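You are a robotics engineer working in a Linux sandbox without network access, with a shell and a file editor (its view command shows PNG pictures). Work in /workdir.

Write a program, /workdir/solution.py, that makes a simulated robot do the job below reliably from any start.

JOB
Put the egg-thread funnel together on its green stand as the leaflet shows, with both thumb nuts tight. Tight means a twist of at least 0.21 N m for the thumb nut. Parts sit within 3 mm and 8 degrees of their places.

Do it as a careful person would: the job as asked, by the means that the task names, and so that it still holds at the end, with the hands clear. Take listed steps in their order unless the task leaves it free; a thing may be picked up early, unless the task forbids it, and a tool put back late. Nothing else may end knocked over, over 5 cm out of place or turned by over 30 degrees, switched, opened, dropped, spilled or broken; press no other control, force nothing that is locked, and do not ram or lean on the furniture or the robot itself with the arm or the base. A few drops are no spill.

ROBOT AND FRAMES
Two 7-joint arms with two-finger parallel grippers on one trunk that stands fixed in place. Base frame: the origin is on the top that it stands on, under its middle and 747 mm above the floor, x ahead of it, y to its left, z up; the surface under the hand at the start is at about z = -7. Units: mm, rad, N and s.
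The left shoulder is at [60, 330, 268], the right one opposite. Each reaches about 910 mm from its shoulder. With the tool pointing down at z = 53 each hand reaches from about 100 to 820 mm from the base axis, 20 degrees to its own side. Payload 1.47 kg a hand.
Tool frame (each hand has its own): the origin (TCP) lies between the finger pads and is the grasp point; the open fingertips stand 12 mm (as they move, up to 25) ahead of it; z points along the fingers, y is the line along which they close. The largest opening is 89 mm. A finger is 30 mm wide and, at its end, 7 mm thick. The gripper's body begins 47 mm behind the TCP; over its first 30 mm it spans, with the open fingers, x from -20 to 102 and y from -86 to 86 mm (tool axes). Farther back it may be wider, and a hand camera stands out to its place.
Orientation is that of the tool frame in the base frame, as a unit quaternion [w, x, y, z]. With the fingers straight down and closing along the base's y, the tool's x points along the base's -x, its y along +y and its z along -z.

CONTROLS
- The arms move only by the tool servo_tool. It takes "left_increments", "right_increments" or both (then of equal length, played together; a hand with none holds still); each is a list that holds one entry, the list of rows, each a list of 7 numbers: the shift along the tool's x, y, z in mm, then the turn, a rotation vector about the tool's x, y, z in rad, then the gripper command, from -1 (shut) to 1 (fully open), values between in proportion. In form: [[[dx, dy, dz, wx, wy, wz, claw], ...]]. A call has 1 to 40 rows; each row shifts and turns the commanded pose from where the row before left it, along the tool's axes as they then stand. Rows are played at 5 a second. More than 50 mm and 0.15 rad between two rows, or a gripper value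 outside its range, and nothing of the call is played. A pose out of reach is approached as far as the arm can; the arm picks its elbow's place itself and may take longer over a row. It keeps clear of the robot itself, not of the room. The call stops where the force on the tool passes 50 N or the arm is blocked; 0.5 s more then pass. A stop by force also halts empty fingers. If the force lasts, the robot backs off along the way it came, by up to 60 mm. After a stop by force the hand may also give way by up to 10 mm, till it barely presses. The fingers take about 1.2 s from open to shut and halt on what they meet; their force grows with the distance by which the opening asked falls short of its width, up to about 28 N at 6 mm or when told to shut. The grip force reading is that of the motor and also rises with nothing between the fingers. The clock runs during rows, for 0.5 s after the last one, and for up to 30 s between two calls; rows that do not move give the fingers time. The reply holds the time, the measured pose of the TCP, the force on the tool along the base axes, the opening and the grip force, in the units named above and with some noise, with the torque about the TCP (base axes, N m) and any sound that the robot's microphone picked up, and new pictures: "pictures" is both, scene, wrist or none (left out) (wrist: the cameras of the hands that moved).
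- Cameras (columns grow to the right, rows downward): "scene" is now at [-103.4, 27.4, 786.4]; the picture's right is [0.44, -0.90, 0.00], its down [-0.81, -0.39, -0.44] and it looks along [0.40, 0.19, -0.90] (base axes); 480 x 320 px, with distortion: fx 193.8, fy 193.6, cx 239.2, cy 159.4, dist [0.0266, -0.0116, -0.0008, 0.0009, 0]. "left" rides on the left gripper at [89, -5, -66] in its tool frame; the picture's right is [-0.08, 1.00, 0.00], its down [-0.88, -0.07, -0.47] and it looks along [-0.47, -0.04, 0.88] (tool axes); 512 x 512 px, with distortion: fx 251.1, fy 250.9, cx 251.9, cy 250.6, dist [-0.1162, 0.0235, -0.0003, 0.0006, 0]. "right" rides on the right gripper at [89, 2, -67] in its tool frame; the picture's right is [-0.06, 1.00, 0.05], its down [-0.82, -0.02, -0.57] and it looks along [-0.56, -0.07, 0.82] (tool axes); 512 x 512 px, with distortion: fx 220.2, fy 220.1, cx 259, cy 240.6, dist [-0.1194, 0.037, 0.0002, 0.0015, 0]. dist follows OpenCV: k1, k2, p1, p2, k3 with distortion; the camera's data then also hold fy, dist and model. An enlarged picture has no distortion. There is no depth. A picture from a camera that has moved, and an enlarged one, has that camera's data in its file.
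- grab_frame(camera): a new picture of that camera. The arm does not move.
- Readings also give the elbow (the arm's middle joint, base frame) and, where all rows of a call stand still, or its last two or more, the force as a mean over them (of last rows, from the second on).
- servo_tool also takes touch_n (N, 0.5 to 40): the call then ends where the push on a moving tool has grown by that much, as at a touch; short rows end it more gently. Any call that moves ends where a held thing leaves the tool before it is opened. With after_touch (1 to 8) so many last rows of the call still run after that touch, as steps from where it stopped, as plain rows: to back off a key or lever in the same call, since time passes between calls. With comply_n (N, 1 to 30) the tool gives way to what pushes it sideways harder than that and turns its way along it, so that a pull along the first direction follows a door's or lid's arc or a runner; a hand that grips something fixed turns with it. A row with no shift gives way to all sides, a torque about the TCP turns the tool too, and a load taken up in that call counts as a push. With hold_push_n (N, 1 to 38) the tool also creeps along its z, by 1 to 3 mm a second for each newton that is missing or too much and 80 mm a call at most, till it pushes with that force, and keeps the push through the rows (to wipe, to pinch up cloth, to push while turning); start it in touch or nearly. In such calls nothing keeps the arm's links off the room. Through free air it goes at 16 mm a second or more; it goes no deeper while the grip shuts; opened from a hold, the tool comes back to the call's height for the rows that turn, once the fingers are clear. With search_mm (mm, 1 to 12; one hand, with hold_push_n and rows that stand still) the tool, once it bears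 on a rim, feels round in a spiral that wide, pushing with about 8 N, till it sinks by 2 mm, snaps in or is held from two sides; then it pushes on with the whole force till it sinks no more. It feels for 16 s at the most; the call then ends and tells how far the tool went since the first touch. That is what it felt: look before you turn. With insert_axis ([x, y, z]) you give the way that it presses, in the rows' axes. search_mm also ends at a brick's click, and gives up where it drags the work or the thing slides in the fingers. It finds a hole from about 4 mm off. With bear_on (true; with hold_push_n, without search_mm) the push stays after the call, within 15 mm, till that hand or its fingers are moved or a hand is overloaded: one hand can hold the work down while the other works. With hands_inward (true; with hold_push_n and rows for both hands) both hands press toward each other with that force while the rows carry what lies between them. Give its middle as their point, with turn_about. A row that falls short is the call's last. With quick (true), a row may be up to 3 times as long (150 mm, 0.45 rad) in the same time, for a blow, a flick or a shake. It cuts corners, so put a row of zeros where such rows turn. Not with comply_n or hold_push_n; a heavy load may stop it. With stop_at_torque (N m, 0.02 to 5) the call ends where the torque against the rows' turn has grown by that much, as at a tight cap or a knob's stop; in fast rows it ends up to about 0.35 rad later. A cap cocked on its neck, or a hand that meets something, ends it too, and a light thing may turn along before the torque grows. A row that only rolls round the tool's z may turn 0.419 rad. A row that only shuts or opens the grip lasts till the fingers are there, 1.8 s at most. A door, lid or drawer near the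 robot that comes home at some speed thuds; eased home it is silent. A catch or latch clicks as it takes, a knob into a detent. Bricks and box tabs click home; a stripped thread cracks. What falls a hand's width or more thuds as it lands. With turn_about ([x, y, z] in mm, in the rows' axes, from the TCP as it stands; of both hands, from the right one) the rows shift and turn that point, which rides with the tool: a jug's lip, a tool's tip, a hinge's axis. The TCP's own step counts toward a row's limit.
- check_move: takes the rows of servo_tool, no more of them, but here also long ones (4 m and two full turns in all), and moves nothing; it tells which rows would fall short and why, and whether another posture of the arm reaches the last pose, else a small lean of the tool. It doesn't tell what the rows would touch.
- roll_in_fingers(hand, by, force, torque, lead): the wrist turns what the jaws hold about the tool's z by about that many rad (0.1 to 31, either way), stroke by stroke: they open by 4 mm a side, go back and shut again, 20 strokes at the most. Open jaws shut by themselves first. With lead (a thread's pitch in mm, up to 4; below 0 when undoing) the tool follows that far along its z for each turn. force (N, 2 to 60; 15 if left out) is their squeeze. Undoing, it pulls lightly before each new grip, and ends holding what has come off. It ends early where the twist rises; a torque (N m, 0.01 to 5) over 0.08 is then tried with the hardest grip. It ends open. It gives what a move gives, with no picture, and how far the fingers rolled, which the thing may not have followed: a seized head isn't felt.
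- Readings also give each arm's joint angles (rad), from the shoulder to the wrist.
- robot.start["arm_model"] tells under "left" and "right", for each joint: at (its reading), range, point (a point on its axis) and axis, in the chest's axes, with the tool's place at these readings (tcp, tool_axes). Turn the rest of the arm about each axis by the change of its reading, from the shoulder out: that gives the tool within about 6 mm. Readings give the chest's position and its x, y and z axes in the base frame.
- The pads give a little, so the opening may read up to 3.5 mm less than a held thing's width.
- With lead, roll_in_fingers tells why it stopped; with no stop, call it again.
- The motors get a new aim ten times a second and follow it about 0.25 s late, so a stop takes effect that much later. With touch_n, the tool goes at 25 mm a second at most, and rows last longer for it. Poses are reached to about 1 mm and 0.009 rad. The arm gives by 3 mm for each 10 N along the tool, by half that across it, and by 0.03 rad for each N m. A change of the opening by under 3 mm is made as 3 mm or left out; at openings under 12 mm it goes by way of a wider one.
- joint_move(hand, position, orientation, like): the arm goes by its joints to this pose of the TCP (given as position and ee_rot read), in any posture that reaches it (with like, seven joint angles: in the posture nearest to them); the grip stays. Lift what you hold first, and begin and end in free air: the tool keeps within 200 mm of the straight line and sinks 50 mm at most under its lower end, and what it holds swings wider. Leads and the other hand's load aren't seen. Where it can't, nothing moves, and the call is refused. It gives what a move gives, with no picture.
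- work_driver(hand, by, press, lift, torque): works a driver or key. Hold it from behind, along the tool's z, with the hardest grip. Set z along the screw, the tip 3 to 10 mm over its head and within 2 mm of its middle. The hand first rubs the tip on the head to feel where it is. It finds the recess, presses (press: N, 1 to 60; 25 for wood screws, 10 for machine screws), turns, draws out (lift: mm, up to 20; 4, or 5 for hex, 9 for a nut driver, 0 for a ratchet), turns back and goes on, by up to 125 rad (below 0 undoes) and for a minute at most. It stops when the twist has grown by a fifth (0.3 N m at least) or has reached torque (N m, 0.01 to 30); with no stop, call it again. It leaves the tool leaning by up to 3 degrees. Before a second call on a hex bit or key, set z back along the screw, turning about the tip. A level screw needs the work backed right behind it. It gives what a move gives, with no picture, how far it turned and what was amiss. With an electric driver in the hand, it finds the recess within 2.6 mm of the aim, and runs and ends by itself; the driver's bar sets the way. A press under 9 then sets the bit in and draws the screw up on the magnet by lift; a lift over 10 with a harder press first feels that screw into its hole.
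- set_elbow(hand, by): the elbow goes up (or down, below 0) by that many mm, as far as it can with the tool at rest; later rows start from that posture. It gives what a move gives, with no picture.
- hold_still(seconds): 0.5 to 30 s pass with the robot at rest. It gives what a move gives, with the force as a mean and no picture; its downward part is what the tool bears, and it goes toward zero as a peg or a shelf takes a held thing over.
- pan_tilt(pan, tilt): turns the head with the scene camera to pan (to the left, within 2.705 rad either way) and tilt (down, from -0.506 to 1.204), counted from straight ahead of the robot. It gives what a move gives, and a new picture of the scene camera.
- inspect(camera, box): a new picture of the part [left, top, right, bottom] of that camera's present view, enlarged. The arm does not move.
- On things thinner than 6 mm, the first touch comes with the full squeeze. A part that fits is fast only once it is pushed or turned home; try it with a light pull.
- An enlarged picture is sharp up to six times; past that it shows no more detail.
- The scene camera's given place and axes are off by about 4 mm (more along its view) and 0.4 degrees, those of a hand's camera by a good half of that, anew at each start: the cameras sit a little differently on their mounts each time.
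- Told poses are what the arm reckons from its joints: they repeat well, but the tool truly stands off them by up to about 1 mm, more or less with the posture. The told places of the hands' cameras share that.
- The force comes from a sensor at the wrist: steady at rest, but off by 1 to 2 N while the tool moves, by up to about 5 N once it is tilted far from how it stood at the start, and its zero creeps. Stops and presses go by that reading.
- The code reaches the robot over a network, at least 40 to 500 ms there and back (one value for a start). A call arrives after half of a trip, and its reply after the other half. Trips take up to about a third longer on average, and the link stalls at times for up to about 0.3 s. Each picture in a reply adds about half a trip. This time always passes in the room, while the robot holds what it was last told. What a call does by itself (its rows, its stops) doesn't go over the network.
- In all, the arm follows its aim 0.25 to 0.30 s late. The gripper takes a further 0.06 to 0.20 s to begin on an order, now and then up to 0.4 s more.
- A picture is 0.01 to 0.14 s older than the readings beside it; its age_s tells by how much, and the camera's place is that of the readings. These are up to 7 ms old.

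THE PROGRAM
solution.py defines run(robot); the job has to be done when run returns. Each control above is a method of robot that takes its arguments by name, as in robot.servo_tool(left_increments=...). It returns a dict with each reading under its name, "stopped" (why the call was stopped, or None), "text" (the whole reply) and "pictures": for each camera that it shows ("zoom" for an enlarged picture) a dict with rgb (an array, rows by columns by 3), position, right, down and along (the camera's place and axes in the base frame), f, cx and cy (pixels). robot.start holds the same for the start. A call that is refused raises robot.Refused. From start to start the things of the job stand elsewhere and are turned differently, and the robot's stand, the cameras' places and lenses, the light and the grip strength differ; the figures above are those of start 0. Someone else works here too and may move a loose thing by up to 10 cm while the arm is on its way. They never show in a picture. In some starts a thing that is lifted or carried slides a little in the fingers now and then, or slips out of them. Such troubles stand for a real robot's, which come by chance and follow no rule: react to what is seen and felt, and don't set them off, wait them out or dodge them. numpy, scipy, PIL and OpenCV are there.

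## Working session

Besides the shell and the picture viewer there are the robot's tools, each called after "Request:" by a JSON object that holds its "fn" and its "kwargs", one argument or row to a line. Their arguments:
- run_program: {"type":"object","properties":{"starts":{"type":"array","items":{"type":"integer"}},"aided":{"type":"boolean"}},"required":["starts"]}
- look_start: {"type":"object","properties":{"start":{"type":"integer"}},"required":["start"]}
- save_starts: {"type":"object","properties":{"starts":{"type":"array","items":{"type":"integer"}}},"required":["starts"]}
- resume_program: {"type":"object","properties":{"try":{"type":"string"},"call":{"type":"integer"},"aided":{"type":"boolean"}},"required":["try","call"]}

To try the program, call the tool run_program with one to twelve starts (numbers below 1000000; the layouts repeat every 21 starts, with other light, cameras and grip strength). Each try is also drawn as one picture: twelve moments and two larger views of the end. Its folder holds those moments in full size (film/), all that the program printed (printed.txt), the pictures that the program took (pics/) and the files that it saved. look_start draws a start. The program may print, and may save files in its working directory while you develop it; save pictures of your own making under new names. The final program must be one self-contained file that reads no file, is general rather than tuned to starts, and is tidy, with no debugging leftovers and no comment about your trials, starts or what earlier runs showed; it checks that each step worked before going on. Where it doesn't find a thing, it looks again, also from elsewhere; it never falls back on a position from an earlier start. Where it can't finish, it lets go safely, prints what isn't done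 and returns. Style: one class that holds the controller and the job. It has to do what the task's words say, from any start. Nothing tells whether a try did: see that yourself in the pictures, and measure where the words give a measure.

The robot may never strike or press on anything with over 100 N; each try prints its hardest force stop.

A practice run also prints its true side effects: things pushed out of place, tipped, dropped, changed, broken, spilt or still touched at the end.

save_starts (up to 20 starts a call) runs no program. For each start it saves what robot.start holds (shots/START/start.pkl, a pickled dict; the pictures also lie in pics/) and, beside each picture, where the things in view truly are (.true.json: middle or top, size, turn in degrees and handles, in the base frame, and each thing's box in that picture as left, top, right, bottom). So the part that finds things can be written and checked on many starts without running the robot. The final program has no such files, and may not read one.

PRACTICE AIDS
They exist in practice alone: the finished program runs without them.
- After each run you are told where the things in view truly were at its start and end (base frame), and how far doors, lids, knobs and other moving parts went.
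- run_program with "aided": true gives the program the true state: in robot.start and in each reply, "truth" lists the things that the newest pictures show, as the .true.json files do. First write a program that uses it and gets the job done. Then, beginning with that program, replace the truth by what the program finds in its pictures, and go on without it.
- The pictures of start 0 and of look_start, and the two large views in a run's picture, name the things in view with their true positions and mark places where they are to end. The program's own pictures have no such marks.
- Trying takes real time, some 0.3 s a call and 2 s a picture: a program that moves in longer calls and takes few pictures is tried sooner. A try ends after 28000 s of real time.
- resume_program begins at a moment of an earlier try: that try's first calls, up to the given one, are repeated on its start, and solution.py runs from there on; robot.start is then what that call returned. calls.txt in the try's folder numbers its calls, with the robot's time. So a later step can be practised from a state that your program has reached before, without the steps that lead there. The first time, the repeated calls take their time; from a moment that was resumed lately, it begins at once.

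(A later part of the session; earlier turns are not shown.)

```bash
cd /workdir && cat src/i_work.py src/z_run.py
```

```text
    # Measuring at close range

    def can_slide(self, hand, goal):
        """Whether a straight way to the goal is clear for the arm, the hand and its load."""
        arm, way = self.arms[hand], [self.joints(hand)]
        for pose in shift(*np.outer((arm.aim - goal)[:3, 3], np.linspace(0.75, 0, 4))) @ goal:
            way.append(nearest(arm.chain, pose, way[-1]))
            if way[-1] is None or np.abs(way[-1] - way[-2]).max() > 0.5:
                return False
        solids = self.solids()
        gaps = self.gaps(hand, np.array(way[1:]), self.tool_balls(hand), solids, self.body(other_hand(hand)))
        return gaps.min() > 5 and clearance(carried(goal[None], self.tool_balls(hand)), self.columns())[0] > 5

    def side_views(self, hand, aside, thing=None):
        """Views from both sides of where the hand is, of one thing if that is given."""
        centre, views = self.arms[hand].aim, []
        across = unit(centre[:3, 1] * (1, 1, 0))
        for side in (aside, -aside):
            for goal in shift(*side * across[:2], np.array([0, 40])) @ centre:
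                if self.can_slide(hand, goal):
                    self.slide(hand, goal, 25)
                    views.append(self.look(hand, thing))
                    self.slide(hand, centre, 25)
                    break
        return views or [self.look(hand, thing)]

    def lose(self, thing, trouble):
        """Notes that a thing has to be looked for."""
        self.things = [other for other in self.things if other is not thing]
        self.lost.append(thing)
        raise RuntimeError(f"the {thing.kind.name} {trouble}")

    def sight(self, hand, thing):
        """Measures where a loose thing lies, if it shows. Tells whether that is about where it was thought to be."""
        kind, centre, before = thing.kind, shift(*middle(thing)), thing.pose
        slack = LOOSE * (1, 1, 0.3, 1, 1, 1) if 0.5 < before[2, 2] < 0.999 else RESTING
        x, y, yaw = grid((0, -1, 1), (0, -1, 1), (0, -0.25, 0.25) if before[2, 2] < 0.5 else 0)
        starts = shift(x * kind.grain, y * kind.grain) @ centre @ turn(z=yaw) @ inverse(centre) @ before
        if kind is NUT:
            places = shift(*centre[:2, 3], lowest(thing)) @ turn(z=np.linspace(0, 2 * np.pi, 10, False))
            starts = [*starts, *(place @ rest for place, rest in product(places, kind.rests))]
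        seen = best_fit(kind, starts, [self.look(hand, thing)], self.screens(thing), slack)
        if seen.shown >= 12:
            if seen.support < 0.38:
                self.lose(thing, "isn't where it was")
            thing.pose = seen.pose
        return norm(placed(thing.pose - before, skin(kind.shape, 20))).max() < 7

    def check_hold(self, hand):
        """Makes sure that the load is still between the fingers. A soft one shows only in the grip's force."""
        arm = self.arms[hand]
        thing, grip = arm.load, arm.load.kind.grip
        thing.pose = self.tool(hand) @ arm.grip
        excess = self.opening(hand) - (grip.squeezed or grip.width)
        if not -3.5 < excess < 4 or self.readings[hand + "_finger_force"] < 1:
            arm.load = None
            self.set_opening(hand, grip.width + 8)
            self.lose(thing, "isn't in the fingers")

    def sight_load(self, hand):
        """Measures how the load sits in the fingers, where it may have slid."""
        self.check_hold(hand)
        arm, view = self.arms[hand], self.look(hand, self.arms[hand].load)
        kind, tool, view.loads = as_held(arm.load.kind, self.opening(hand)), self.tool(hand), []
        x, z, pitch = grid((0, -0.8, 0.8), (0, 0.8), (0, -0.2, 0.2))
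        pivot = tool @ shift(z=fingertip(self.opening(hand)) - 5)
        starts = pivot @ shift(x * kind.grain, 0, z * kind.grain) @ turn(y=pitch) @ inverse(pivot) @ tool @ arm.grip
        seen = best_fit(kind, starts, [view], [], HELD, tool[:3, :3])
        arm.sure = seen.support > 0.5
        if not arm.sure:
            raise RuntimeError(f"the {kind.name} doesn't show well in the fingers")
        change, arm.grip = inverse(arm.grip) @ inverse(tool) @ seen.pose, inverse(tool) @ seen.pose
        if norm(change[:3, 3]) > 3.5 or norm(turn_vector(change)) > 0.07:
            raise RuntimeError(f"the {kind.name} has slid in the fingers")

    def sight_host(self, host, views):
        """Measures where a part of the assembly is, and with it the whole. Tells whether it was there."""
        seen = make_thing(host.kind, host.pose)
        fit([seen], views, self.screens(host), STANDING, (3, 1.5, 0.8, 0.4))
        if seen.support > 0.3:
            self.move_assembly(seen.pose @ inverse(host.pose))
        return seen.support > 0.3

    def is_home(self, thing, step):
        """Whether a part is where a step puts it. It can't be too deep, so more is forgiven that way."""
        pose = inverse(self.of_kind(step.host)[0].pose @ step.seat) @ thing.pose
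        error = middle(make_thing(thing.kind, pose - FLAT))
        aligned = pose[2, 2] > 0.99 and (is_round(thing.kind) or abs(pose[0, 0]) > 0.999)
        return aligned and norm(error[:2]) < 3.3 and -7 < error[2] < 3.3

    def check_seat(self, hand, thing, step):
        """Makes sure that a part sits in its place, if need be by a second look from both sides."""
        host, results = self.of_kind(step.host)[0], []
        on_host = inverse(host.pose) @ thing.pose
        self.sight_host(host, [self.look(hand)])
        thing.pose = host.pose @ on_host
        for again in (False, True):
            views = self.side_views(hand, 40, thing) if again else [self.look(hand, thing)]
            seen = best_fit(thing.kind, shift(z=np.array([0, 4, 8])) @ thing.pose, views, self.screens(thing), SEATED)
            results += [seen] if seen.support > 0.45 else []
            if results and self.is_home(results[-1], step):
                thing.seated = True
                return
        if not results:
            self.lose(thing, "isn't on its seat")
        thing.pose = results[-1].pose
        raise RuntimeError(f"the {thing.kind.name} doesn't sit right")

    # Handling

    def go_to(self, move):
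        """Makes room for an arm's work and takes the arm to where that begins."""
        self.attempt = move.hand, move.pose @ move.hold
        self.park(other_hand(move.hand), self.park_gaps(move.hand, move.joints))
        self.travel(move.hand, move.joints[-1])

    def reach_in(self, hand, tool, thing):
        """Takes a hand gently over the last stretch to a thing."""
        if not self.slide(hand, tool, 4, touch=4) and norm((self.tool(hand) - tool)[:3, 3]) > 2.5:
            raise RuntimeError(f"the fingers met something at the {thing.kind.name}")

    def withdraw(self, hand):
        """Takes a hand back out of where it has reached in."""
        arm = self.arms[hand]
        way_out, arm.way_out = arm.way_out, None
        if way_out is not None:
            self.slide(hand, way_out, 15)

    def pick(self, thing, grasp):
        """Picks a thing up after a look from afar and one from close by, unless it has moved."""
        hand, arm = grasp.hand, self.arms[grasp.hand]
        self.set_opening(hand, grasp.opening)
        self.go_to(grasp)
        arm.way_out = arm.aim
        if not self.sight(hand, thing):
            return
        self.slide(hand, shift(*0.3 * grasp.way) @ thing.pose @ grasp.hold)
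        self.sight(hand, thing)
        tool = thing.pose @ grasp.hold
        self.slide(hand, shift(*0.25 * grasp.way) @ tool)
        self.reach_in(hand, tool, thing)
        grip = inverse(self.tool(hand)) @ thing.pose
        grip[1, 3] = inverse(grasp.hold)[1, 3]
        if thing.kind is NUT and thing.pose[2, 3] - self.table[2, 3] > 100:
            self.screw(hand, -1, 8)
        self.set_opening(hand, thing.kind.grip.squeezed)
        arm.load, arm.grip, arm.sure, arm.way_out = thing, grip, True, shift(*grasp.way) @ arm.aim
        self.check_hold(hand)
        if not self.slide(hand, shift(*0.2 * grasp.way) @ arm.aim, 6, touch=12):
            self.let_go(hand, grasp.opening)
            raise RuntimeError(f"the {thing.kind.name} doesn't come away")
        self.withdraw(hand)
        self.check_hold(hand)

    def push(self, thing, move, push):
        """Pushes a thing along gently with the fingertips, unless it has moved. It then has to be looked for."""
        hand, arm = move.hand, self.arms[move.hand]
        self.set_opening(hand, move.opening)
        self.go_to(move)
        arm.way_out = arm.aim
        if self.sight(hand, thing):
            tool = thing.pose @ move.hold
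            self.slide(hand, shift(*0.3 * move.way) @ tool)
            self.reach_in(hand, tool, thing)
            self.slide(hand, push @ arm.aim, 4, touch=4)
            self.slide(hand, shift(z=1.5) @ tool, 8, touch=4)
            self.lose(thing, "was pushed out to make room for a grip")

    def let_go(self, hand, opening):
        arm = self.arms[hand]
        arm.load.pose, arm.load = self.tool(hand) @ arm.grip, None
        self.set_opening(hand, opening)

    def lay_down(self, hand, step=None):
        """Lays the load on the table, if possible so that a new grip serves the step."""
        arm = self.arms[hand]
        thing, hold = arm.load, inverse(arm.grip)
        move = self.laying_down(thing, hand, hold, step) or self.laying_down(thing, hand, hold)
        if not move:
            raise RuntimeError(f"no place to lay the {thing.kind.name} down")
        self.go_to(move)
        self.check_hold(hand)
        arm.way_out = shift(z=40) @ arm.aim
        if self.slide(hand, shift(z=12) @ move.pose @ hold, touch=5):
            self.slide(hand, shift(z=-2) @ move.pose @ hold, 2, touch=2)
        self.let_go(hand, move.opening)
        self.settle(thing)
        self.withdraw(hand)

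    def screw(self, hand, way, thread):
        """Turns a nut down (1) or up (-1) a length of thread, stroke by stroke. Tells why that stopped, if it did."""
        arm, options = self.arms[hand], {"torque": TIGHTENING} if way > 0 else {}
        start = arm.aim
        for turns in np.arange(1, 26) * STROKE / (2 * np.pi):
            reply = self.call("roll_in_fingers", hand=hand, by=STROKE * way, lead=THREAD_PITCH * way, **options)
            arm.aim, arm.claw = self.tool(hand), self.opening(hand) / 44.4 - 1
            if reply["stopped"]:
                return reply["stopped"]
            self.slide(hand, shift(z=-way * min(turns * THREAD_PITCH, thread)) @ start)
        return ""

    def lower(self, move, step, seat):
        """Lowers the load to its seat, and tries a little to each side where it catches on the way."""
        hand, hold, height = move.hand, inverse(self.arms[move.hand].grip), step.entry
        for x, y, yaw in FEELING:
            tool = seat @ shift(x, y) @ turn(z=yaw) @ hold
            if self.slide(hand, shift(z=height + 6) @ tool, 5, touch=6):
                self.slide(hand, shift(z=move.way[2] or -1.5) @ tool, 2.5, touch=3)
            height = (self.tool(hand) - tool)[2, 3]
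            if height < step.drop + 1:
                return
        raise RuntimeError(f"the {step.kind.name} stopped {height:.0f} mm above its seat")

    def seat(self, move, step):
        """Brings the load over its seat, measures both, lowers it and checks how it sits."""
        hand, arm = move.hand, self.arms[move.hand]
        thing, host = arm.load, self.of_kind(step.host)[0]
        on_host = inverse(host.pose) @ move.pose
        self.go_to(move)
        self.stand_in_doubt = not self.sight_host(host, self.side_views(hand, 30 if is_round(thing.kind) else 70))
        if self.stand_in_doubt:
            raise RuntimeError(f"the {host.kind.name} isn't where it was")
        self.sight_load(hand)
        seat = host.pose @ on_host
        tool = seat @ inverse(arm.grip)
        arm.way_out = shift(z=step.entry + CLEAR) @ tool
        self.lower(move, step, seat)
        fast = True
        if step.kind is NUT:
            self.check_hold(hand)
            fast = "torque asked for" in self.screw(hand, 1, step.entry)
        self.let_go(hand, move.opening)
        thing.pose, arm.way_out = seat, shift(z=60) @ arm.aim
        self.withdraw(hand)
        if not fast:
            raise RuntimeError(f"the {thing.kind.name} didn't get tight")
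        self.check_seat(hand, thing, step)

    # The job

    def recover(self):
        """Gets the hands out of where they were and finds again what has been lost."""
        for hand, arm in self.arms.items():
            if arm.load:
                self.check_hold(hand)
            self.withdraw(hand)
        if self.stand_in_doubt:
            self.find_assembly()
        while self.lost:
            self.find_again(self.lost[-1].kind, self.lost[-1].pose)
            self.lost.pop()

    def do_step(self, step):
        """Takes a step further from whatever state it is in. Tells whether it is done."""
        self.recover()
        for hand, arm in self.arms.items():
            if arm.load:
                move = arm.sure and self.seating(arm.load, hand, inverse(arm.grip), step)
                if move and self.misgivings(move.pose @ move.hold, hand) < 3:
                    self.seat(move, step)
                    return True
                self.lay_down(hand, step)
        if self.missing(step.host) or all(thing.seated for thing in self.of_kind(step.kind)):
            self.find_again(step.host if self.missing(step.host) else step.kind)
            return False
        loose = [thing for thing in self.of_kind(step.kind) if not thing.seated]
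        for thing in loose:
            if step.kind is not NUT and self.is_home(thing, step):
                thing.seated = True
                return True
        seat = self.of_kind(step.host)[0].pose @ step.seat
        thing = min(loose, key=lambda thing: (norm((thing.pose - seat)[:3, 3]) > 40, thing.tries))
        thing.tries += 1
        grasp = self.plan_grasp(thing, step)
        if grasp:
            self.pick(thing, grasp)
        elif thing.tries > 1:
            self.push(thing, *self.plan_push(thing, 70 * (thing.tries % 2)))
        return False

    def persist(self, work, *arguments, rounds):
        """Repeats a piece of work till it tells that it is done, or for too long. Tells whether it was done."""
        deadline = self.readings["clock"] + PATIENCE
        for _ in range(rounds):
            self.attempt = None
            try:
                if self.readings["clock"] < deadline and work(*arguments):
                    return True
            except (RuntimeError, self.robot.Refused) as trouble:
                print(f"Trying again: {trouble}.")
                self.failures += [] if self.attempt is None else [self.attempt]
        return False

    def leave(self, hand):
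        """Puts down what a hand may still hold and takes it clear of the work."""
        self.withdraw(hand)
        if self.arms[hand].load:
            self.lay_down(hand)
        self.park(hand)
        return True

    def assemble(self):
        """Does the leaflet's steps in their order, and says what is left if one of them fails."""
        steps = list(STEPS)
        if self.persist(self.take_stock, rounds=3):
            while steps and self.persist(self.do_step, steps[0], rounds=40):
                steps.pop(0)
            for hand in sorted(HANDS, key=lambda hand: self.tool(hand)[2, 3]):
                self.persist(self.leave, hand, rounds=3)
        print("Not done: " + ", ".join(step.kind.name for step in steps) if steps else "The funnel is together.")


def run(robot):
    FunnelAssembler(robot).assemble()
```

```bash
cd /workdir && cat src/a_geometry.py src/b_arm.py src/c_things.py
```

```text
"""Puts the egg-thread funnel together on its stand.

Every thing is a solid model that is found in the hand cameras' pictures by its colours and then
fitted to their edges. The same models keep the arms clear and show which grips will do.
Lengths are in mm, angles in rad, and a pose is a 4 x 4 matrix.
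"""
from collections import namedtuple
from contextlib import suppress
from itertools import compress, islice, product
from types import SimpleNamespace

import cv2
import numpy as np
from scipy import ndimage
from scipy.spatial.transform import Rotation

HANDS = ("left", "right")
UP = np.array([0.0, 0.0, 1.0])


# Vectors and poses

def norm(v):
    return np.sqrt(dot(v, v))


def dot(a, b):
    return np.einsum("...i,...i", a, b)


def unit(v):
    return v / np.maximum(norm(v), 1e-9)[..., None]


def cross(a, b):
    return a[..., [1, 2, 0]] * b[..., [2, 0, 1]] - a[..., [2, 0, 1]] * b[..., [1, 2, 0]]


def shift(x=0.0, y=0.0, z=0.0):
    """Poses that shift by these amounts, which may be arrays."""
    offset = np.stack(np.broadcast_arrays(x, y, z), -1)
    poses = np.tile(np.eye(4), offset.shape[:-1] + (1, 1))
    poses[..., :3, 3] = offset
    return poses


def turn(x=0.0, y=0.0, z=0.0):
    """Poses that turn by this rotation vector, whose parts may be arrays."""
    vector = np.stack(np.broadcast_arrays(x, y, z), -1)
    poses = np.tile(np.eye(4), vector.shape[:-1] + (1, 1))
    poses[..., :3, :3] = Rotation.from_rotvec(vector.reshape(-1, 3)).as_matrix().reshape(vector.shape + (3,))
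    return poses


def inverse(pose):
    return np.linalg.inv(pose)


def turn_vector(pose):
    return Rotation.from_matrix(pose[..., :3, :3]).as_rotvec()


def placed(pose, points):
    return points @ np.swapaxes(pose[..., :3, :3], -1, -2) + pose[..., None, :3, 3]


def local(pose, points):
    return (points - pose[:3, 3]) @ pose[:3, :3]


def grid(*axes):
    """All combinations of these values, one flat array for each."""
    return [values.ravel() for values in np.meshgrid(*axes, indexing="ij")]


# Solids: a shape is a list of bands, upright prisms with round corners that may flare or be holes.
# "drawn" names the edges that show: the lower rim (0), the upper one (1), the sides (s), only as an outline (o).

Band = namedtuple("Band", "length width corner z0 z1 x y flare hole drawn", defaults=(0, 0, 0, False, "01s"))


def disc(diameter, z0, z1, **more):
    return Band(diameter, diameter, diameter / 2, z0, z1, **more)


def band_distance(band, points):
    z = points[..., 2]
    flare = band.flare * np.clip((z - band.z0) / (band.z1 - band.z0), 0, 1) if band.flare else 0
    dx = np.abs(points[..., 0] - band.x) - band.length / 2 + band.corner
    dy = np.abs(points[..., 1] - band.y) - band.width / 2 + band.corner
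    side = box_distance(dx, dy) - band.corner - flare
    return box_distance(side, np.maximum(band.z0 - z, z - band.z1))


def box_distance(a, b):
    return np.sqrt(np.maximum(a, 0) ** 2 + np.maximum(b, 0) ** 2) + np.minimum(np.maximum(a, b), 0)


def distance(shape, points, holes=False):
    """Signed distances of points from a shape, whose holes count as filled unless asked for."""
    gap = np.min([band_distance(band, points) for band in shape if not band.hole], axis=0)
    for band in shape:
        if holes and band.hole:
            gap = np.maximum(gap, -band_distance(band._replace(z0=band.z0 - 1, z1=band.z1 + 1), points))
    return gap


def bounds(shape):
    middle = np.array([(band.x, band.y, (band.z0 + band.z1) / 2) for band in shape])
    half = np.array([(band.length, band.width, band.z1 - band.z0) for band in shape]) / 2
    half[:, :2] += [[max(band.flare, 0)] for band in shape]
    return (middle - half).min(0), (middle + half).max(0)


def rim(band, step):
    """Points round the foot of a band, and their outward normals."""
    straight = np.array([band.length, band.width]) / 2 - band.corner
    count = max(int(np.ceil(np.pi / 2 * band.corner / step)), 0 if straight.any() else 4)
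    points, normals = [], []
    for k, side in enumerate(np.array([(1, 0), (0, 1), (-1, 0), (0, -1)])):
        along = np.array([-side[1], side[0]])
        half = abs(straight @ along)
        n = int(np.ceil(2 * half / step))
        run = ((2 * np.arange(n) + 1) / max(n, 1) - 1) * half
        angle = (k + (np.arange(count) + 0.5) / max(count, 1)) * np.pi / 2
        points += [side * straight + run[:, None] * along, np.tile((side + along) * straight, (count, 1))]
        normals += [np.tile(side, (n, 1)), np.c_[np.cos(angle), np.sin(angle)]]
    normals = np.pad(np.vstack(normals), ((0, 0), (0, 1)))
    points = np.pad(np.vstack(points), ((0, 0), (0, 1))) + [band.x, band.y, band.z0]
    return points + band.corner * normals, normals


def skin(shape, step):
    """Points on the upper and lower rims of a shape's solid bands."""
    points = []
    for band in shape:
        if not band.hole:
            foot, normals = rim(band, step)
            points += [foot, foot + band.flare * normals + (band.z1 - band.z0) * UP]
    return np.vstack(points)


def clearance(balls, solids, horizon=60.0):
    """For each set of balls (sets, balls, xyz and radius) its least distance from the (shape, pose) pairs."""
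    centres, radii = balls[..., :3].reshape(-1, 3), balls[..., 3].ravel()
    gaps = np.full(len(radii), horizon)
    spread = radii.max(initial=0) + horizon
    low, high = centres.min(0, initial=np.inf) - spread, centres.max(0, initial=-np.inf) + spread
    for shape, pose in solids:
        first, last = bounds(shape)
        middle = placed(pose, (first + last) / 2)[0]
        half = np.abs(pose[:3, :3]) @ (last - first) / 2
        if np.all(middle + half > low) and np.all(middle - half < high):
            reach = np.abs(centres - middle) - half
            near = np.flatnonzero(np.maximum(np.maximum(reach[:, 0], reach[:, 1]), reach[:, 2]) - radii < horizon)
            gaps[near] = np.minimum(gaps[near], distance(shape, local(pose, centres[near])) - radii[near])
    return gaps.reshape(balls.shape[:-1]).min(-1)


def ball_clearance(balls, others):
    """For each set of balls its least distance from the other balls (one set for all, or one each)."""
    a, b = balls[..., :3], others[..., :3]
    squares = dot(a, a)[..., None] + dot(b, b)[..., None, :] - 2 * a @ np.swapaxes(b, -1, -2)
    return (np.sqrt(np.maximum(squares, 0)) - balls[..., 3:] - others[..., None, :, 3]).min((-1, -2))


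def carried(poses, balls):
    centres = placed(poses, balls[:, :3])
    return np.concatenate([centres, np.broadcast_to(balls[:, 3:], centres.shape[:-1] + (1,))], -1)


# The arms

Chain = namedtuple("Chain", "shoulder first zero limits upper fore hand side bends")
JOINT_WEIGHTS = np.array([1, 1, 0.8, 0.8, 0.5, 0.6, 0.3])
LONGEST_HOP = np.array([1.3, 1.3, 1.3, 1.3, 1.3, 1.3, 1.8])
EASY_BENDS = np.array([(-0.85, 2.15), (-0.5, 2.0), (-0.1, 1.65), (-0.7, 2.55), (-0.2, 2.2)])


def other_hand(hand):
    return HANDS[hand == "left"]


def twist(before, axis, after):
    return np.arctan2(dot(cross(axis, before), after), dot(before, after))


def spin(v, axis, angle):
    return np.cos(angle)[..., None] * v + np.sin(angle)[..., None] * cross(axis, v)


def make_chain(model, chest):
    """An arm's lengths and joint zeros, and how it bends for each distance from shoulder to wrist."""
    points, axes = np.array(model["point"]) + chest, unit(np.array(model["axis"]))
    tool = np.array(model["tool_axes"])
    row = np.vstack([(1, 0, 0), axes, tool[0]])

    def link(along, across, offset):
        return np.array([axes[along], cross(axes[along], axes[across])]) @ offset

    chain = Chain(points[0], axes[0], np.array(model["at"]) - twist(row[:-2], row[1:-1], row[2:]),
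                  np.array(model["range"]), link(2, 3, points[3] - points[0]), link(4, 3, points[4] - points[3]),
                  link(6, 5, np.array(model["tcp"]) + chest - points[4]), np.sign(axes[6] @ tool[2]), None)
    joints = np.zeros((200, 7))
    joints[:, 3] = np.linspace(chain.limits[3, 1], 0.42, 200)
    a, _, wrist, _ = forward(chain, joints)
    out = unit(wrist - chain.shoulder)
    aside = cross(a[4], out)
    return chain._replace(bends=[norm(wrist - chain.shoulder)] + [dot(a[i], v) for i in (3, 5) for v in (out, aside)])


def forward(chain, joints):
    """Joint axes (1 to 7), elbows, wrists and tool poses of these postures."""
    angles = np.atleast_2d(joints) - chain.zero
    a = [np.tile(axis, (len(angles), 1)) for axis in ((1.0, 0.0, 0.0), chain.first)]
    for i in range(7):
        a.append(spin(a[i], a[i + 1], angles[:, i]))
    elbow = chain.shoulder + chain.upper[0] * a[3] + chain.upper[1] * cross(a[3], a[4])
    wrist = elbow + chain.fore[0] * a[5] + chain.fore[1] * cross(a[5], a[4])
    tool = shift(*(wrist + chain.hand[0] * a[7] + chain.hand[1] * cross(a[7], a[6])).T)
    tool[:, :3, :3] = np.stack([a[8], chain.side * cross(a[7], a[8]), chain.side * a[7]], -1)
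    return a, elbow, wrist, tool


def postures(chain, tool):
    """Postures that reach a tool pose, spread over the last joint's range and round the elbow's circle."""
    a7, a8 = chain.side * tool[:3, 2], tool[:3, 0]

    def wrists(last):
        a6 = spin(a8, a7, chain.zero[6] - last)
        reach = tool[:3, 3] - chain.hand[0] * a7 - chain.hand[1] * cross(a7, a6) - chain.shoulder
        out = unit(reach)
        aside = a6 - dot(a6, out)[:, None] * out
        bend = [np.interp(norm(reach), chain.bends[0], part, np.nan, np.nan)[:, None] for part in chain.bends[1:]]
        return a6, out, unit(aside), bend, bend[2][:, 0] * dot(out, a6), bend[3][:, 0] * norm(aside)

    last, swivel = np.linspace(*chain.limits[6], 72), np.linspace(0.05, np.pi - 0.05, 21)
    steady, swaying = wrists(last)[4:]
    misfit = steady[:, None] + swaying[:, None] * np.cos(swivel)
    i, j = np.nonzero(misfit[:-1] * misfit[1:] < 0)
    roots = last[i] + (last[1] - last[0]) * misfit[i, j] / (misfit[i, j] - misfit[i + 1, j])
    direct = np.abs(steady) < np.abs(swaying)
    last, swivel = np.r_[roots, last[direct]], np.r_[swivel[j], np.arccos(-steady[direct] / swaying[direct])]
    a6, out, aside, bend, _, _ = wrists(np.tile(last, 2))
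    aside = spin(aside, out, np.r_[swivel, -swivel])
    a3, a5 = bend[0] * out + bend[1] * aside, bend[2] * out + bend[3] * aside
    a2 = unit(cross(chain.first, a3))
    row = np.concatenate([np.stack(np.broadcast_arrays((1, 0, 0), chain.first, way * a2, a3, cross(out, aside), a5, a6,
                                                       a7, a8), 1) for way in (1, -1)])
    middle = chain.limits.mean(1)
    joints = (twist(row[:, :-2], row[:, 1:-1], row[:, 2:]) + chain.zero - middle + np.pi) % (2 * np.pi) - np.pi + middle
    return joints[np.all((joints > chain.limits[:, 0]) & (joints < chain.limits[:, 1]), 1)]


def strain(chain, joints):
    """How far postures are from the easy ones, which have the elbow up and room in every joint."""
    room = np.minimum(joints - chain.limits[:, 0], chain.limits[:, 1] - joints)
    cramped = np.maximum(0.25 - room, 0) ** 2 @ (20, 20, 20, 100, 20, 20, 20)
    return joints[:, 2] ** 2 + 0.25 * joints[:, 4] ** 2 + cramped + 3 * (joints[:, 5] < 0.1)


def apart(joints, others):
    return norm((joints - others) * JOINT_WEIGHTS)


def unlike(chain, joints, like):
    """How much postures differ from another one, by the elbow's place and the wrist's joints."""
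    moved = norm(forward(chain, joints)[1] - forward(chain, like)[1])
    return moved / 250 + norm((np.atleast_2d(joints) - like) * [0.15, 0.15, 0.15, 0, 0.5, 0.5, 0.5])


def nearest(chain, tool, like):
    """The posture for a tool pose that the arm would come to from a like one, or None."""
    joints = postures(chain, tool)
    cost = unlike(chain, joints, like)
    return joints[cost.argmin()] if np.any(cost < 1.2) else None


def easy_postures(sweep, lean, bend, tilt=0.0, roll=0.0):
    """Postures with the arm in an upright plane and the tool tilted in it from straight down."""
    return np.stack(np.broadcast_arrays(sweep, lean, 0, bend, 0, np.pi - lean - bend + tilt, roll), -1)


def arm_balls(chain, joints):
    """Balls round the column and upper arm, balls round the forearm and wrist, and the tool poses."""
    a, elbow, wrist, tool = forward(chain, joints)
    a2, upper, a4, fore, a6, ahead = (chain.side * axis for axis in a[2:8])
    shoulder, flange = chain.shoulder + 0 * elbow, tool[:, :3, 3] - 150 * ahead
    inner = [(shoulder - drop * UP, 50) for drop in range(0, 280, 35)]
    inner += [(shoulder + 45 * a2, 52), (shoulder + 85 * a2, 50), (shoulder + 85 * a2 + 60 * upper, 48),
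              (shoulder + 50 * a2 + 120 * upper, 48), (shoulder + 180 * upper, 48), (shoulder + 235 * upper, 48),
              (elbow, 50), (elbow - 70 * a4, 48), (elbow + 70 * a4, 48)]
    outer = [(wrist - 270 * fore, 70), (wrist - 200 * fore, 50), (wrist - 140 * fore, 46), (wrist - 80 * fore, 52),
             (wrist + 40 * a6, 42), (wrist - 40 * a6, 42), (wrist, 42),
             (flange - 97 * ahead, 44), (flange - 50 * ahead, 42), (flange - 5 * ahead, 40)]
    inner, outer = (np.stack([np.c_[centre, np.full(len(centre), radius)] for centre, radius in balls], 1)
                    for balls in (inner, outer))
    return inner, outer, tool


def fingertip(opening):
    """How far the fingertips stand ahead of the TCP."""
    return np.sqrt(55 ** 2 - (opening / 2 - 9) ** 2) - 29.9


def finger_balls(opening):
    """Small balls that fill both fingers, with points on their sharp edges, in the tool's frame."""
    rows = [grid(np.linspace(-11.5, 11.5, 5), 3.5, np.linspace(3.5, 38, 7), 3.5),
            grid(np.linspace(-11.5, 11.5, 5), 8.5, np.linspace(17.5, 38, 4), 3.5),
            grid(np.linspace(-15, 15, 7), (0, 7), 0, 0), grid((-15, 15), (0, 7), (5, 10, 15), 0),
            grid((-8, 8), 11, 46, 8), grid((-6, 6), 19, 54, 8), grid((-6, 6), 26, 62, 9)]
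    x, y, back, radius = np.concatenate(rows, 1)
    return np.vstack([np.c_[x, side * (opening / 2 + y), fingertip(opening) - back, radius] for side in (1, -1)])


def palm_balls(opening):
    """Balls round the gripper's knuckles and body, and last its camera, in the tool's frame."""
    knuckle = 48 + 0.3 * opening
    return np.array([(0, y, -58, 14) for y in (-knuckle, knuckle)] + [(0, y, -68, 22) for y in (-34, -12, 12, 34)]
                    + [(0, -26, -95, 32), (0, 26, -95, 32), (0, 0, -130, 44), (-36, 0, -92, 22),
                       (50, 0, -115, 20), (75, 0, -95, 18), (94, 0, -73, 20)], float)


def hand_balls(opening):
    return np.vstack([finger_balls(opening), palm_balls(opening)])


def gripping_balls(opening, width):
    """Balls round a hand that shuts from an opening to a width."""
    return np.vstack([finger_balls(opening), finger_balls(width), palm_balls(opening) + (0, 0, 0, 3)])


# The things: each has its origin in the middle of its underside and its length along x

Kind = namedtuple("Kind", "name shape colour grain rests grip", defaults=(None,))
Grip = namedtuple("Grip", "width heights depths yaws shifts pitches corners skews squeezed",
                  defaults=(2, (0, -10, 10, -25, 25), (0, 0.14, 0.3, 0.45, 0.6, -0.14, -0.3), (0,), (0,), 0))
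Step = namedtuple("Step", "kind host seat entry drop")
Move = namedtuple("Move", "hand hold pose opening way joints cost")
HOVER, CLEAR, PATIENCE = 81, 30, 900
FEELING = (0, 0, 0), (1.5, 0, 0), (-1.5, 0, 0), (0, 1.5, 0), (0, -1.5, 0), (0, 0, 0.013), (0, 0, -0.013)
THREAD_PITCH, STROKE, TIGHTENING = 1.25, 2.6, 0.3
STUDS, SPOUT_HOLES = (-106, 106), (-46, -23, 0, 23, 46)
PINS = (55, 31), (55, -31), (-55, 31), (-55, -31), (79, 0), (-79, 0)


def strip(thickness):
    return [Band(244, 56, 15, 0, thickness)] + [disc(9, 0, thickness, x=x, hole=True) for x in STUDS]


def post(x):
    return [disc(32, 15, 18.5, x=x), disc(20, 18.5, 94, x=x), disc(20, 94, 95, x=x, flare=-1, drawn=""),
            disc(8, 95, 116.8, x=x, drawn="s"), disc(8, 116.8, 118, x=x, flare=-1.2, drawn="1")]


def pin(x, y):
    return [disc(6, 15, 19, x=x, y=y, drawn="s"), disc(6, 19, 23, x=x, y=y, flare=-1.6, drawn="1")]


FLAT, HANGING = shift(), shift(-4, 0, 5.5) @ turn(y=0.17)
TABLE = Kind("table", [Band(820, 1290, 0, -30, 0)], "table", 30, [FLAT])
LEAFLET = Kind("leaflet", [Band(420, 297, 0, -1, 0, drawn="1")]
               + [Band(420, 260 - depth, 0, -depth, -1, y=25 - depth / 2, drawn="") for depth in (45, 90, 135, 180)],
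               "pale", 24, [shift(z=132.5) @ turn(x=1.103)])
STAND = Kind("stand", [Band(270, 110, 5, 4.5, 8.5), Band(266, 106, 4, 0, 15, drawn="")]
             + [band for x in STUDS for band in post(x)] + [band for place in PINS for band in pin(*place)],
             "green", 12, [FLAT])
RACK = Kind("spout rack", [Band(192, 52, 2, 0, 36)], "wood", 12, [FLAT, shift(z=26) @ turn(x=np.pi / 2)])
REST = Kind("plate rest", [Band(162, 140, 0, 0, 4, drawn="1")]
            + [Band(12, 140, 0, 4, 18, x=x, drawn="1") for x in (-75, 75)], "wood", 12, [FLAT])
PAN = Kind("drip pan", [Band(150, 54, 5, 0, 26), Band(145, 49, 0, 2.5, 26, hole=True, drawn="1")],
           "pale", 9, [FLAT], Grip(54, (17,), (8, 2)))
PLATE = Kind("spout plate", strip(8) + [disc(9.4, 0, 8, x=x, hole=True) for x in SPOUT_HOLES],
             "pale", 9, [FLAT, shift(z=18)], Grip(56, (4,), (8, 2.4)))
GASKET = Kind("gasket", strip(4) + [Band(120, 40, 0, 0, 4, hole=True)],
              "red", 9, [FLAT, shift(z=18)], Grip(56, (2,), (5, 0.6), squeezed=45))
FUNNEL = Kind("funnel", strip(2) + [Band(125, 45, 3, 2, 60), Band(120, 40, 0, 0, 60, hole=True)],
              "copper", 9, [FLAT], Grip(45, (46,), (11, 0)))
SIEVE = Kind("sieve", [Band(117, 37, 3, 0, 25, drawn="0"), Band(130, 50, 5, 25, 36),
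                       Band(114, 34, 0, 2, 36, hole=True, drawn="1")], "pale", 9, [FLAT], Grip(50, (30.5,), (7, 3)))
LID = Kind("lid", [Band(112, 32, 2, 0, 7, drawn=""), Band(130, 50, 5, 7, 10), disc(20, 10, 29, drawn="s"),
                   disc(20, 29, 32, flare=-3)], "copper", 9, [FLAT],
           Grip(20, (22,), (7, 3), 12, (0,), corners=(0, -7, 7)))
NUT = Kind("thumb nut", [disc(16, 0, 6, drawn="0s"), disc(7, 0, 5, hole=True, drawn="0"),
                         disc(26.7, 6, 7.5, flare=1.5, drawn="0"), disc(29.7, 7.5, 18.5, drawn="01so"),
                         disc(29.7, 18.5, 20, flare=-1.5, drawn="1o")],
           "black", 6, [FLAT, *shift((-8, -10, 0), 0, (6.2, 15, 20)) @ turn(y=(0.91, np.pi / 2, np.pi))],
           Grip(30, (14,), (3,), 16, (0,), np.arange(-13, 14) * 0.2, (0, -7, 7)))
SPOUT = Kind("spout", [disc(3.2, 0, 21, flare=2.8, drawn="0s"), disc(8.8, 21, 30, drawn="s"), disc(15.85, 30, 41),
                       disc(10.8, 32, 41, hole=True, drawn="1")],
             "brass", 4.5, [shift(-20, 0, 1.7) @ turn(y=1.385), HANGING],
             Grip(16, (35.5, 32), (3.7,), 8, (0,), np.arange(-19, 20) * 0.135, (0, -6, 6, -10.4, 10.4),
                  (0, 0.4, -0.4, 0.9, -0.9)))
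INVENTORY = [LEAFLET, STAND, GASKET, FUNNEL, PLATE, RACK, REST, PAN, SIEVE, LID] + 2 * [NUT] + 5 * [SPOUT]

# The leaflet's steps: a part's seat on its host, how far above it the part enters, and from how high it may slide home
STEPS = ([Step(PAN, STAND, shift(z=15), 103, 2), Step(PLATE, STAND, shift(z=95), 23, 3)]
         + [Step(SPOUT, PLATE, shift(x, 0, -22), 30, 19) for x in SPOUT_HOLES]
         + [Step(GASKET, STAND, shift(z=103), 15, 17), Step(FUNNEL, STAND, shift(z=107), 11, 3)]
         + [Step(NUT, STAND, shift(x, 0, 110), 8, 10) for x in STUDS]
         + [Step(SIEVE, FUNNEL, shift(z=35), 25, 3), Step(LID, SIEVE, shift(z=29), 7, 2.5)])

# The least and the most brightness, warmth and greenness of each colour, counted from the table's
COLOURS = {"table": ((-0.3, -0.05, -0.03), (0.3, 0.05, 0.03)), "green": ((-1.1, -0.2, 0.1), (0.0, 0.25, 0.4)),
           "pale": ((-0.7, 0.22, -0.13), (0.7, 0.52, 0.07)), "black": ((-2.5, 0.05, -0.13), (-0.85, 0.4, 0.02)),
           "wood": ((-0.9, 0.62, -0.12), (0.3, 1.3, 0.12)), "copper": ((-1.7, 0.7, -0.35), (-0.25, 2.2, 0.15)),
           "red": ((-1.0, 0.85, -1.2), (-0.2, 2.4, -0.18)), "brass": ((-1.8, 0.45, 0.0), (-0.1, 1.5, 0.3))}

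MAST = [disc(107, -20, 2), disc(101, 0, 46), disc(90, 46, 64), disc(70, 64, 90), Band(203, 54, 5, 87, 107, x=-28),
        Band(80, 44, 20, 107, 900, x=-40)]
MAST_BALLS = np.array([(0, 0, 15, 58), (45, 0, 100, 38), (0, 0, 85, 42), (-60, 0, 100, 40)]
                      + [(-25, 0, z, 28) for z in range(130, 700, 35)], float)
ARM_FOOT = [Band(166, 136, 0, -20, 0, x=-6), disc(126, 0, 12), Band(50, 56, 0, 10, 55, x=-70)]
ARM_COLUMN = [disc(122, 0, 35), disc(133, 35, 320)]
WALLS = [Band(3000, 1000, 0, -1000, 2000, y=1145), Band(1000, 3000, 0, -1000, 2000, x=930)]
GROUND = [Band(4000, 4000, 0, -1000, 0)]
TALLEST, WHOLE_TABLE = 275, (400, 635)


def make_thing(kind, pose):
    return SimpleNamespace(kind=kind, pose=pose, support=0.0, shown=0, seated=False, tries=0)


def middle(thing):
    return placed(thing.pose, np.mean(bounds(thing.kind.shape), 0))[0]


def lowest(thing):
    return placed(thing.pose, skin(thing.kind.shape, 12))[:, 2].min()


def is_round(kind):
    return kind is NUT or kind is SPOUT


def as_held(kind, opening):
    """A kind of part as it is between the fingers, which make a soft one narrower."""
    share = opening / kind.grip.width if kind.grip.squeezed else 1
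    return kind._replace(shape=[band._replace(width=share * band.width, corner=share * band.corner)
                                for band in kind.shape])


def levelled(kind, pose):
    """A round thing's pose, rolled about its axis till its y is level."""
    if is_round(kind) and pose[2, 2] < 0.999:
        return pose @ turn(z=np.arctan2(-pose[2, 1], -pose[2, 0]))
    return pose


def holds(grip):
    """Tool poses in a part's frame that grip it, and how much speaks against each."""
    x, z, yaw, pitch, corner, depth = grid(grip.shifts, grip.heights, np.linspace(0, 2 * np.pi, grip.yaws, False),
                                           grip.pitches, grip.corners, grip.depths)
    poses = shift(x, 0, z) @ turn(z=yaw) @ turn(x=np.pi) @ turn(y=pitch)
    costs = (np.abs(x) + np.abs(corner)) / 20 + np.abs(pitch) + (depth != grip.depths[0]) + 2 * (z != grip.heights[0])
    return poses @ shift(corner, 0, depth - fingertip(grip.width)), costs


def as_balls(kind):
    return np.pad(skin(kind.shape, 12), ((0, 0), (0, 1)))
```

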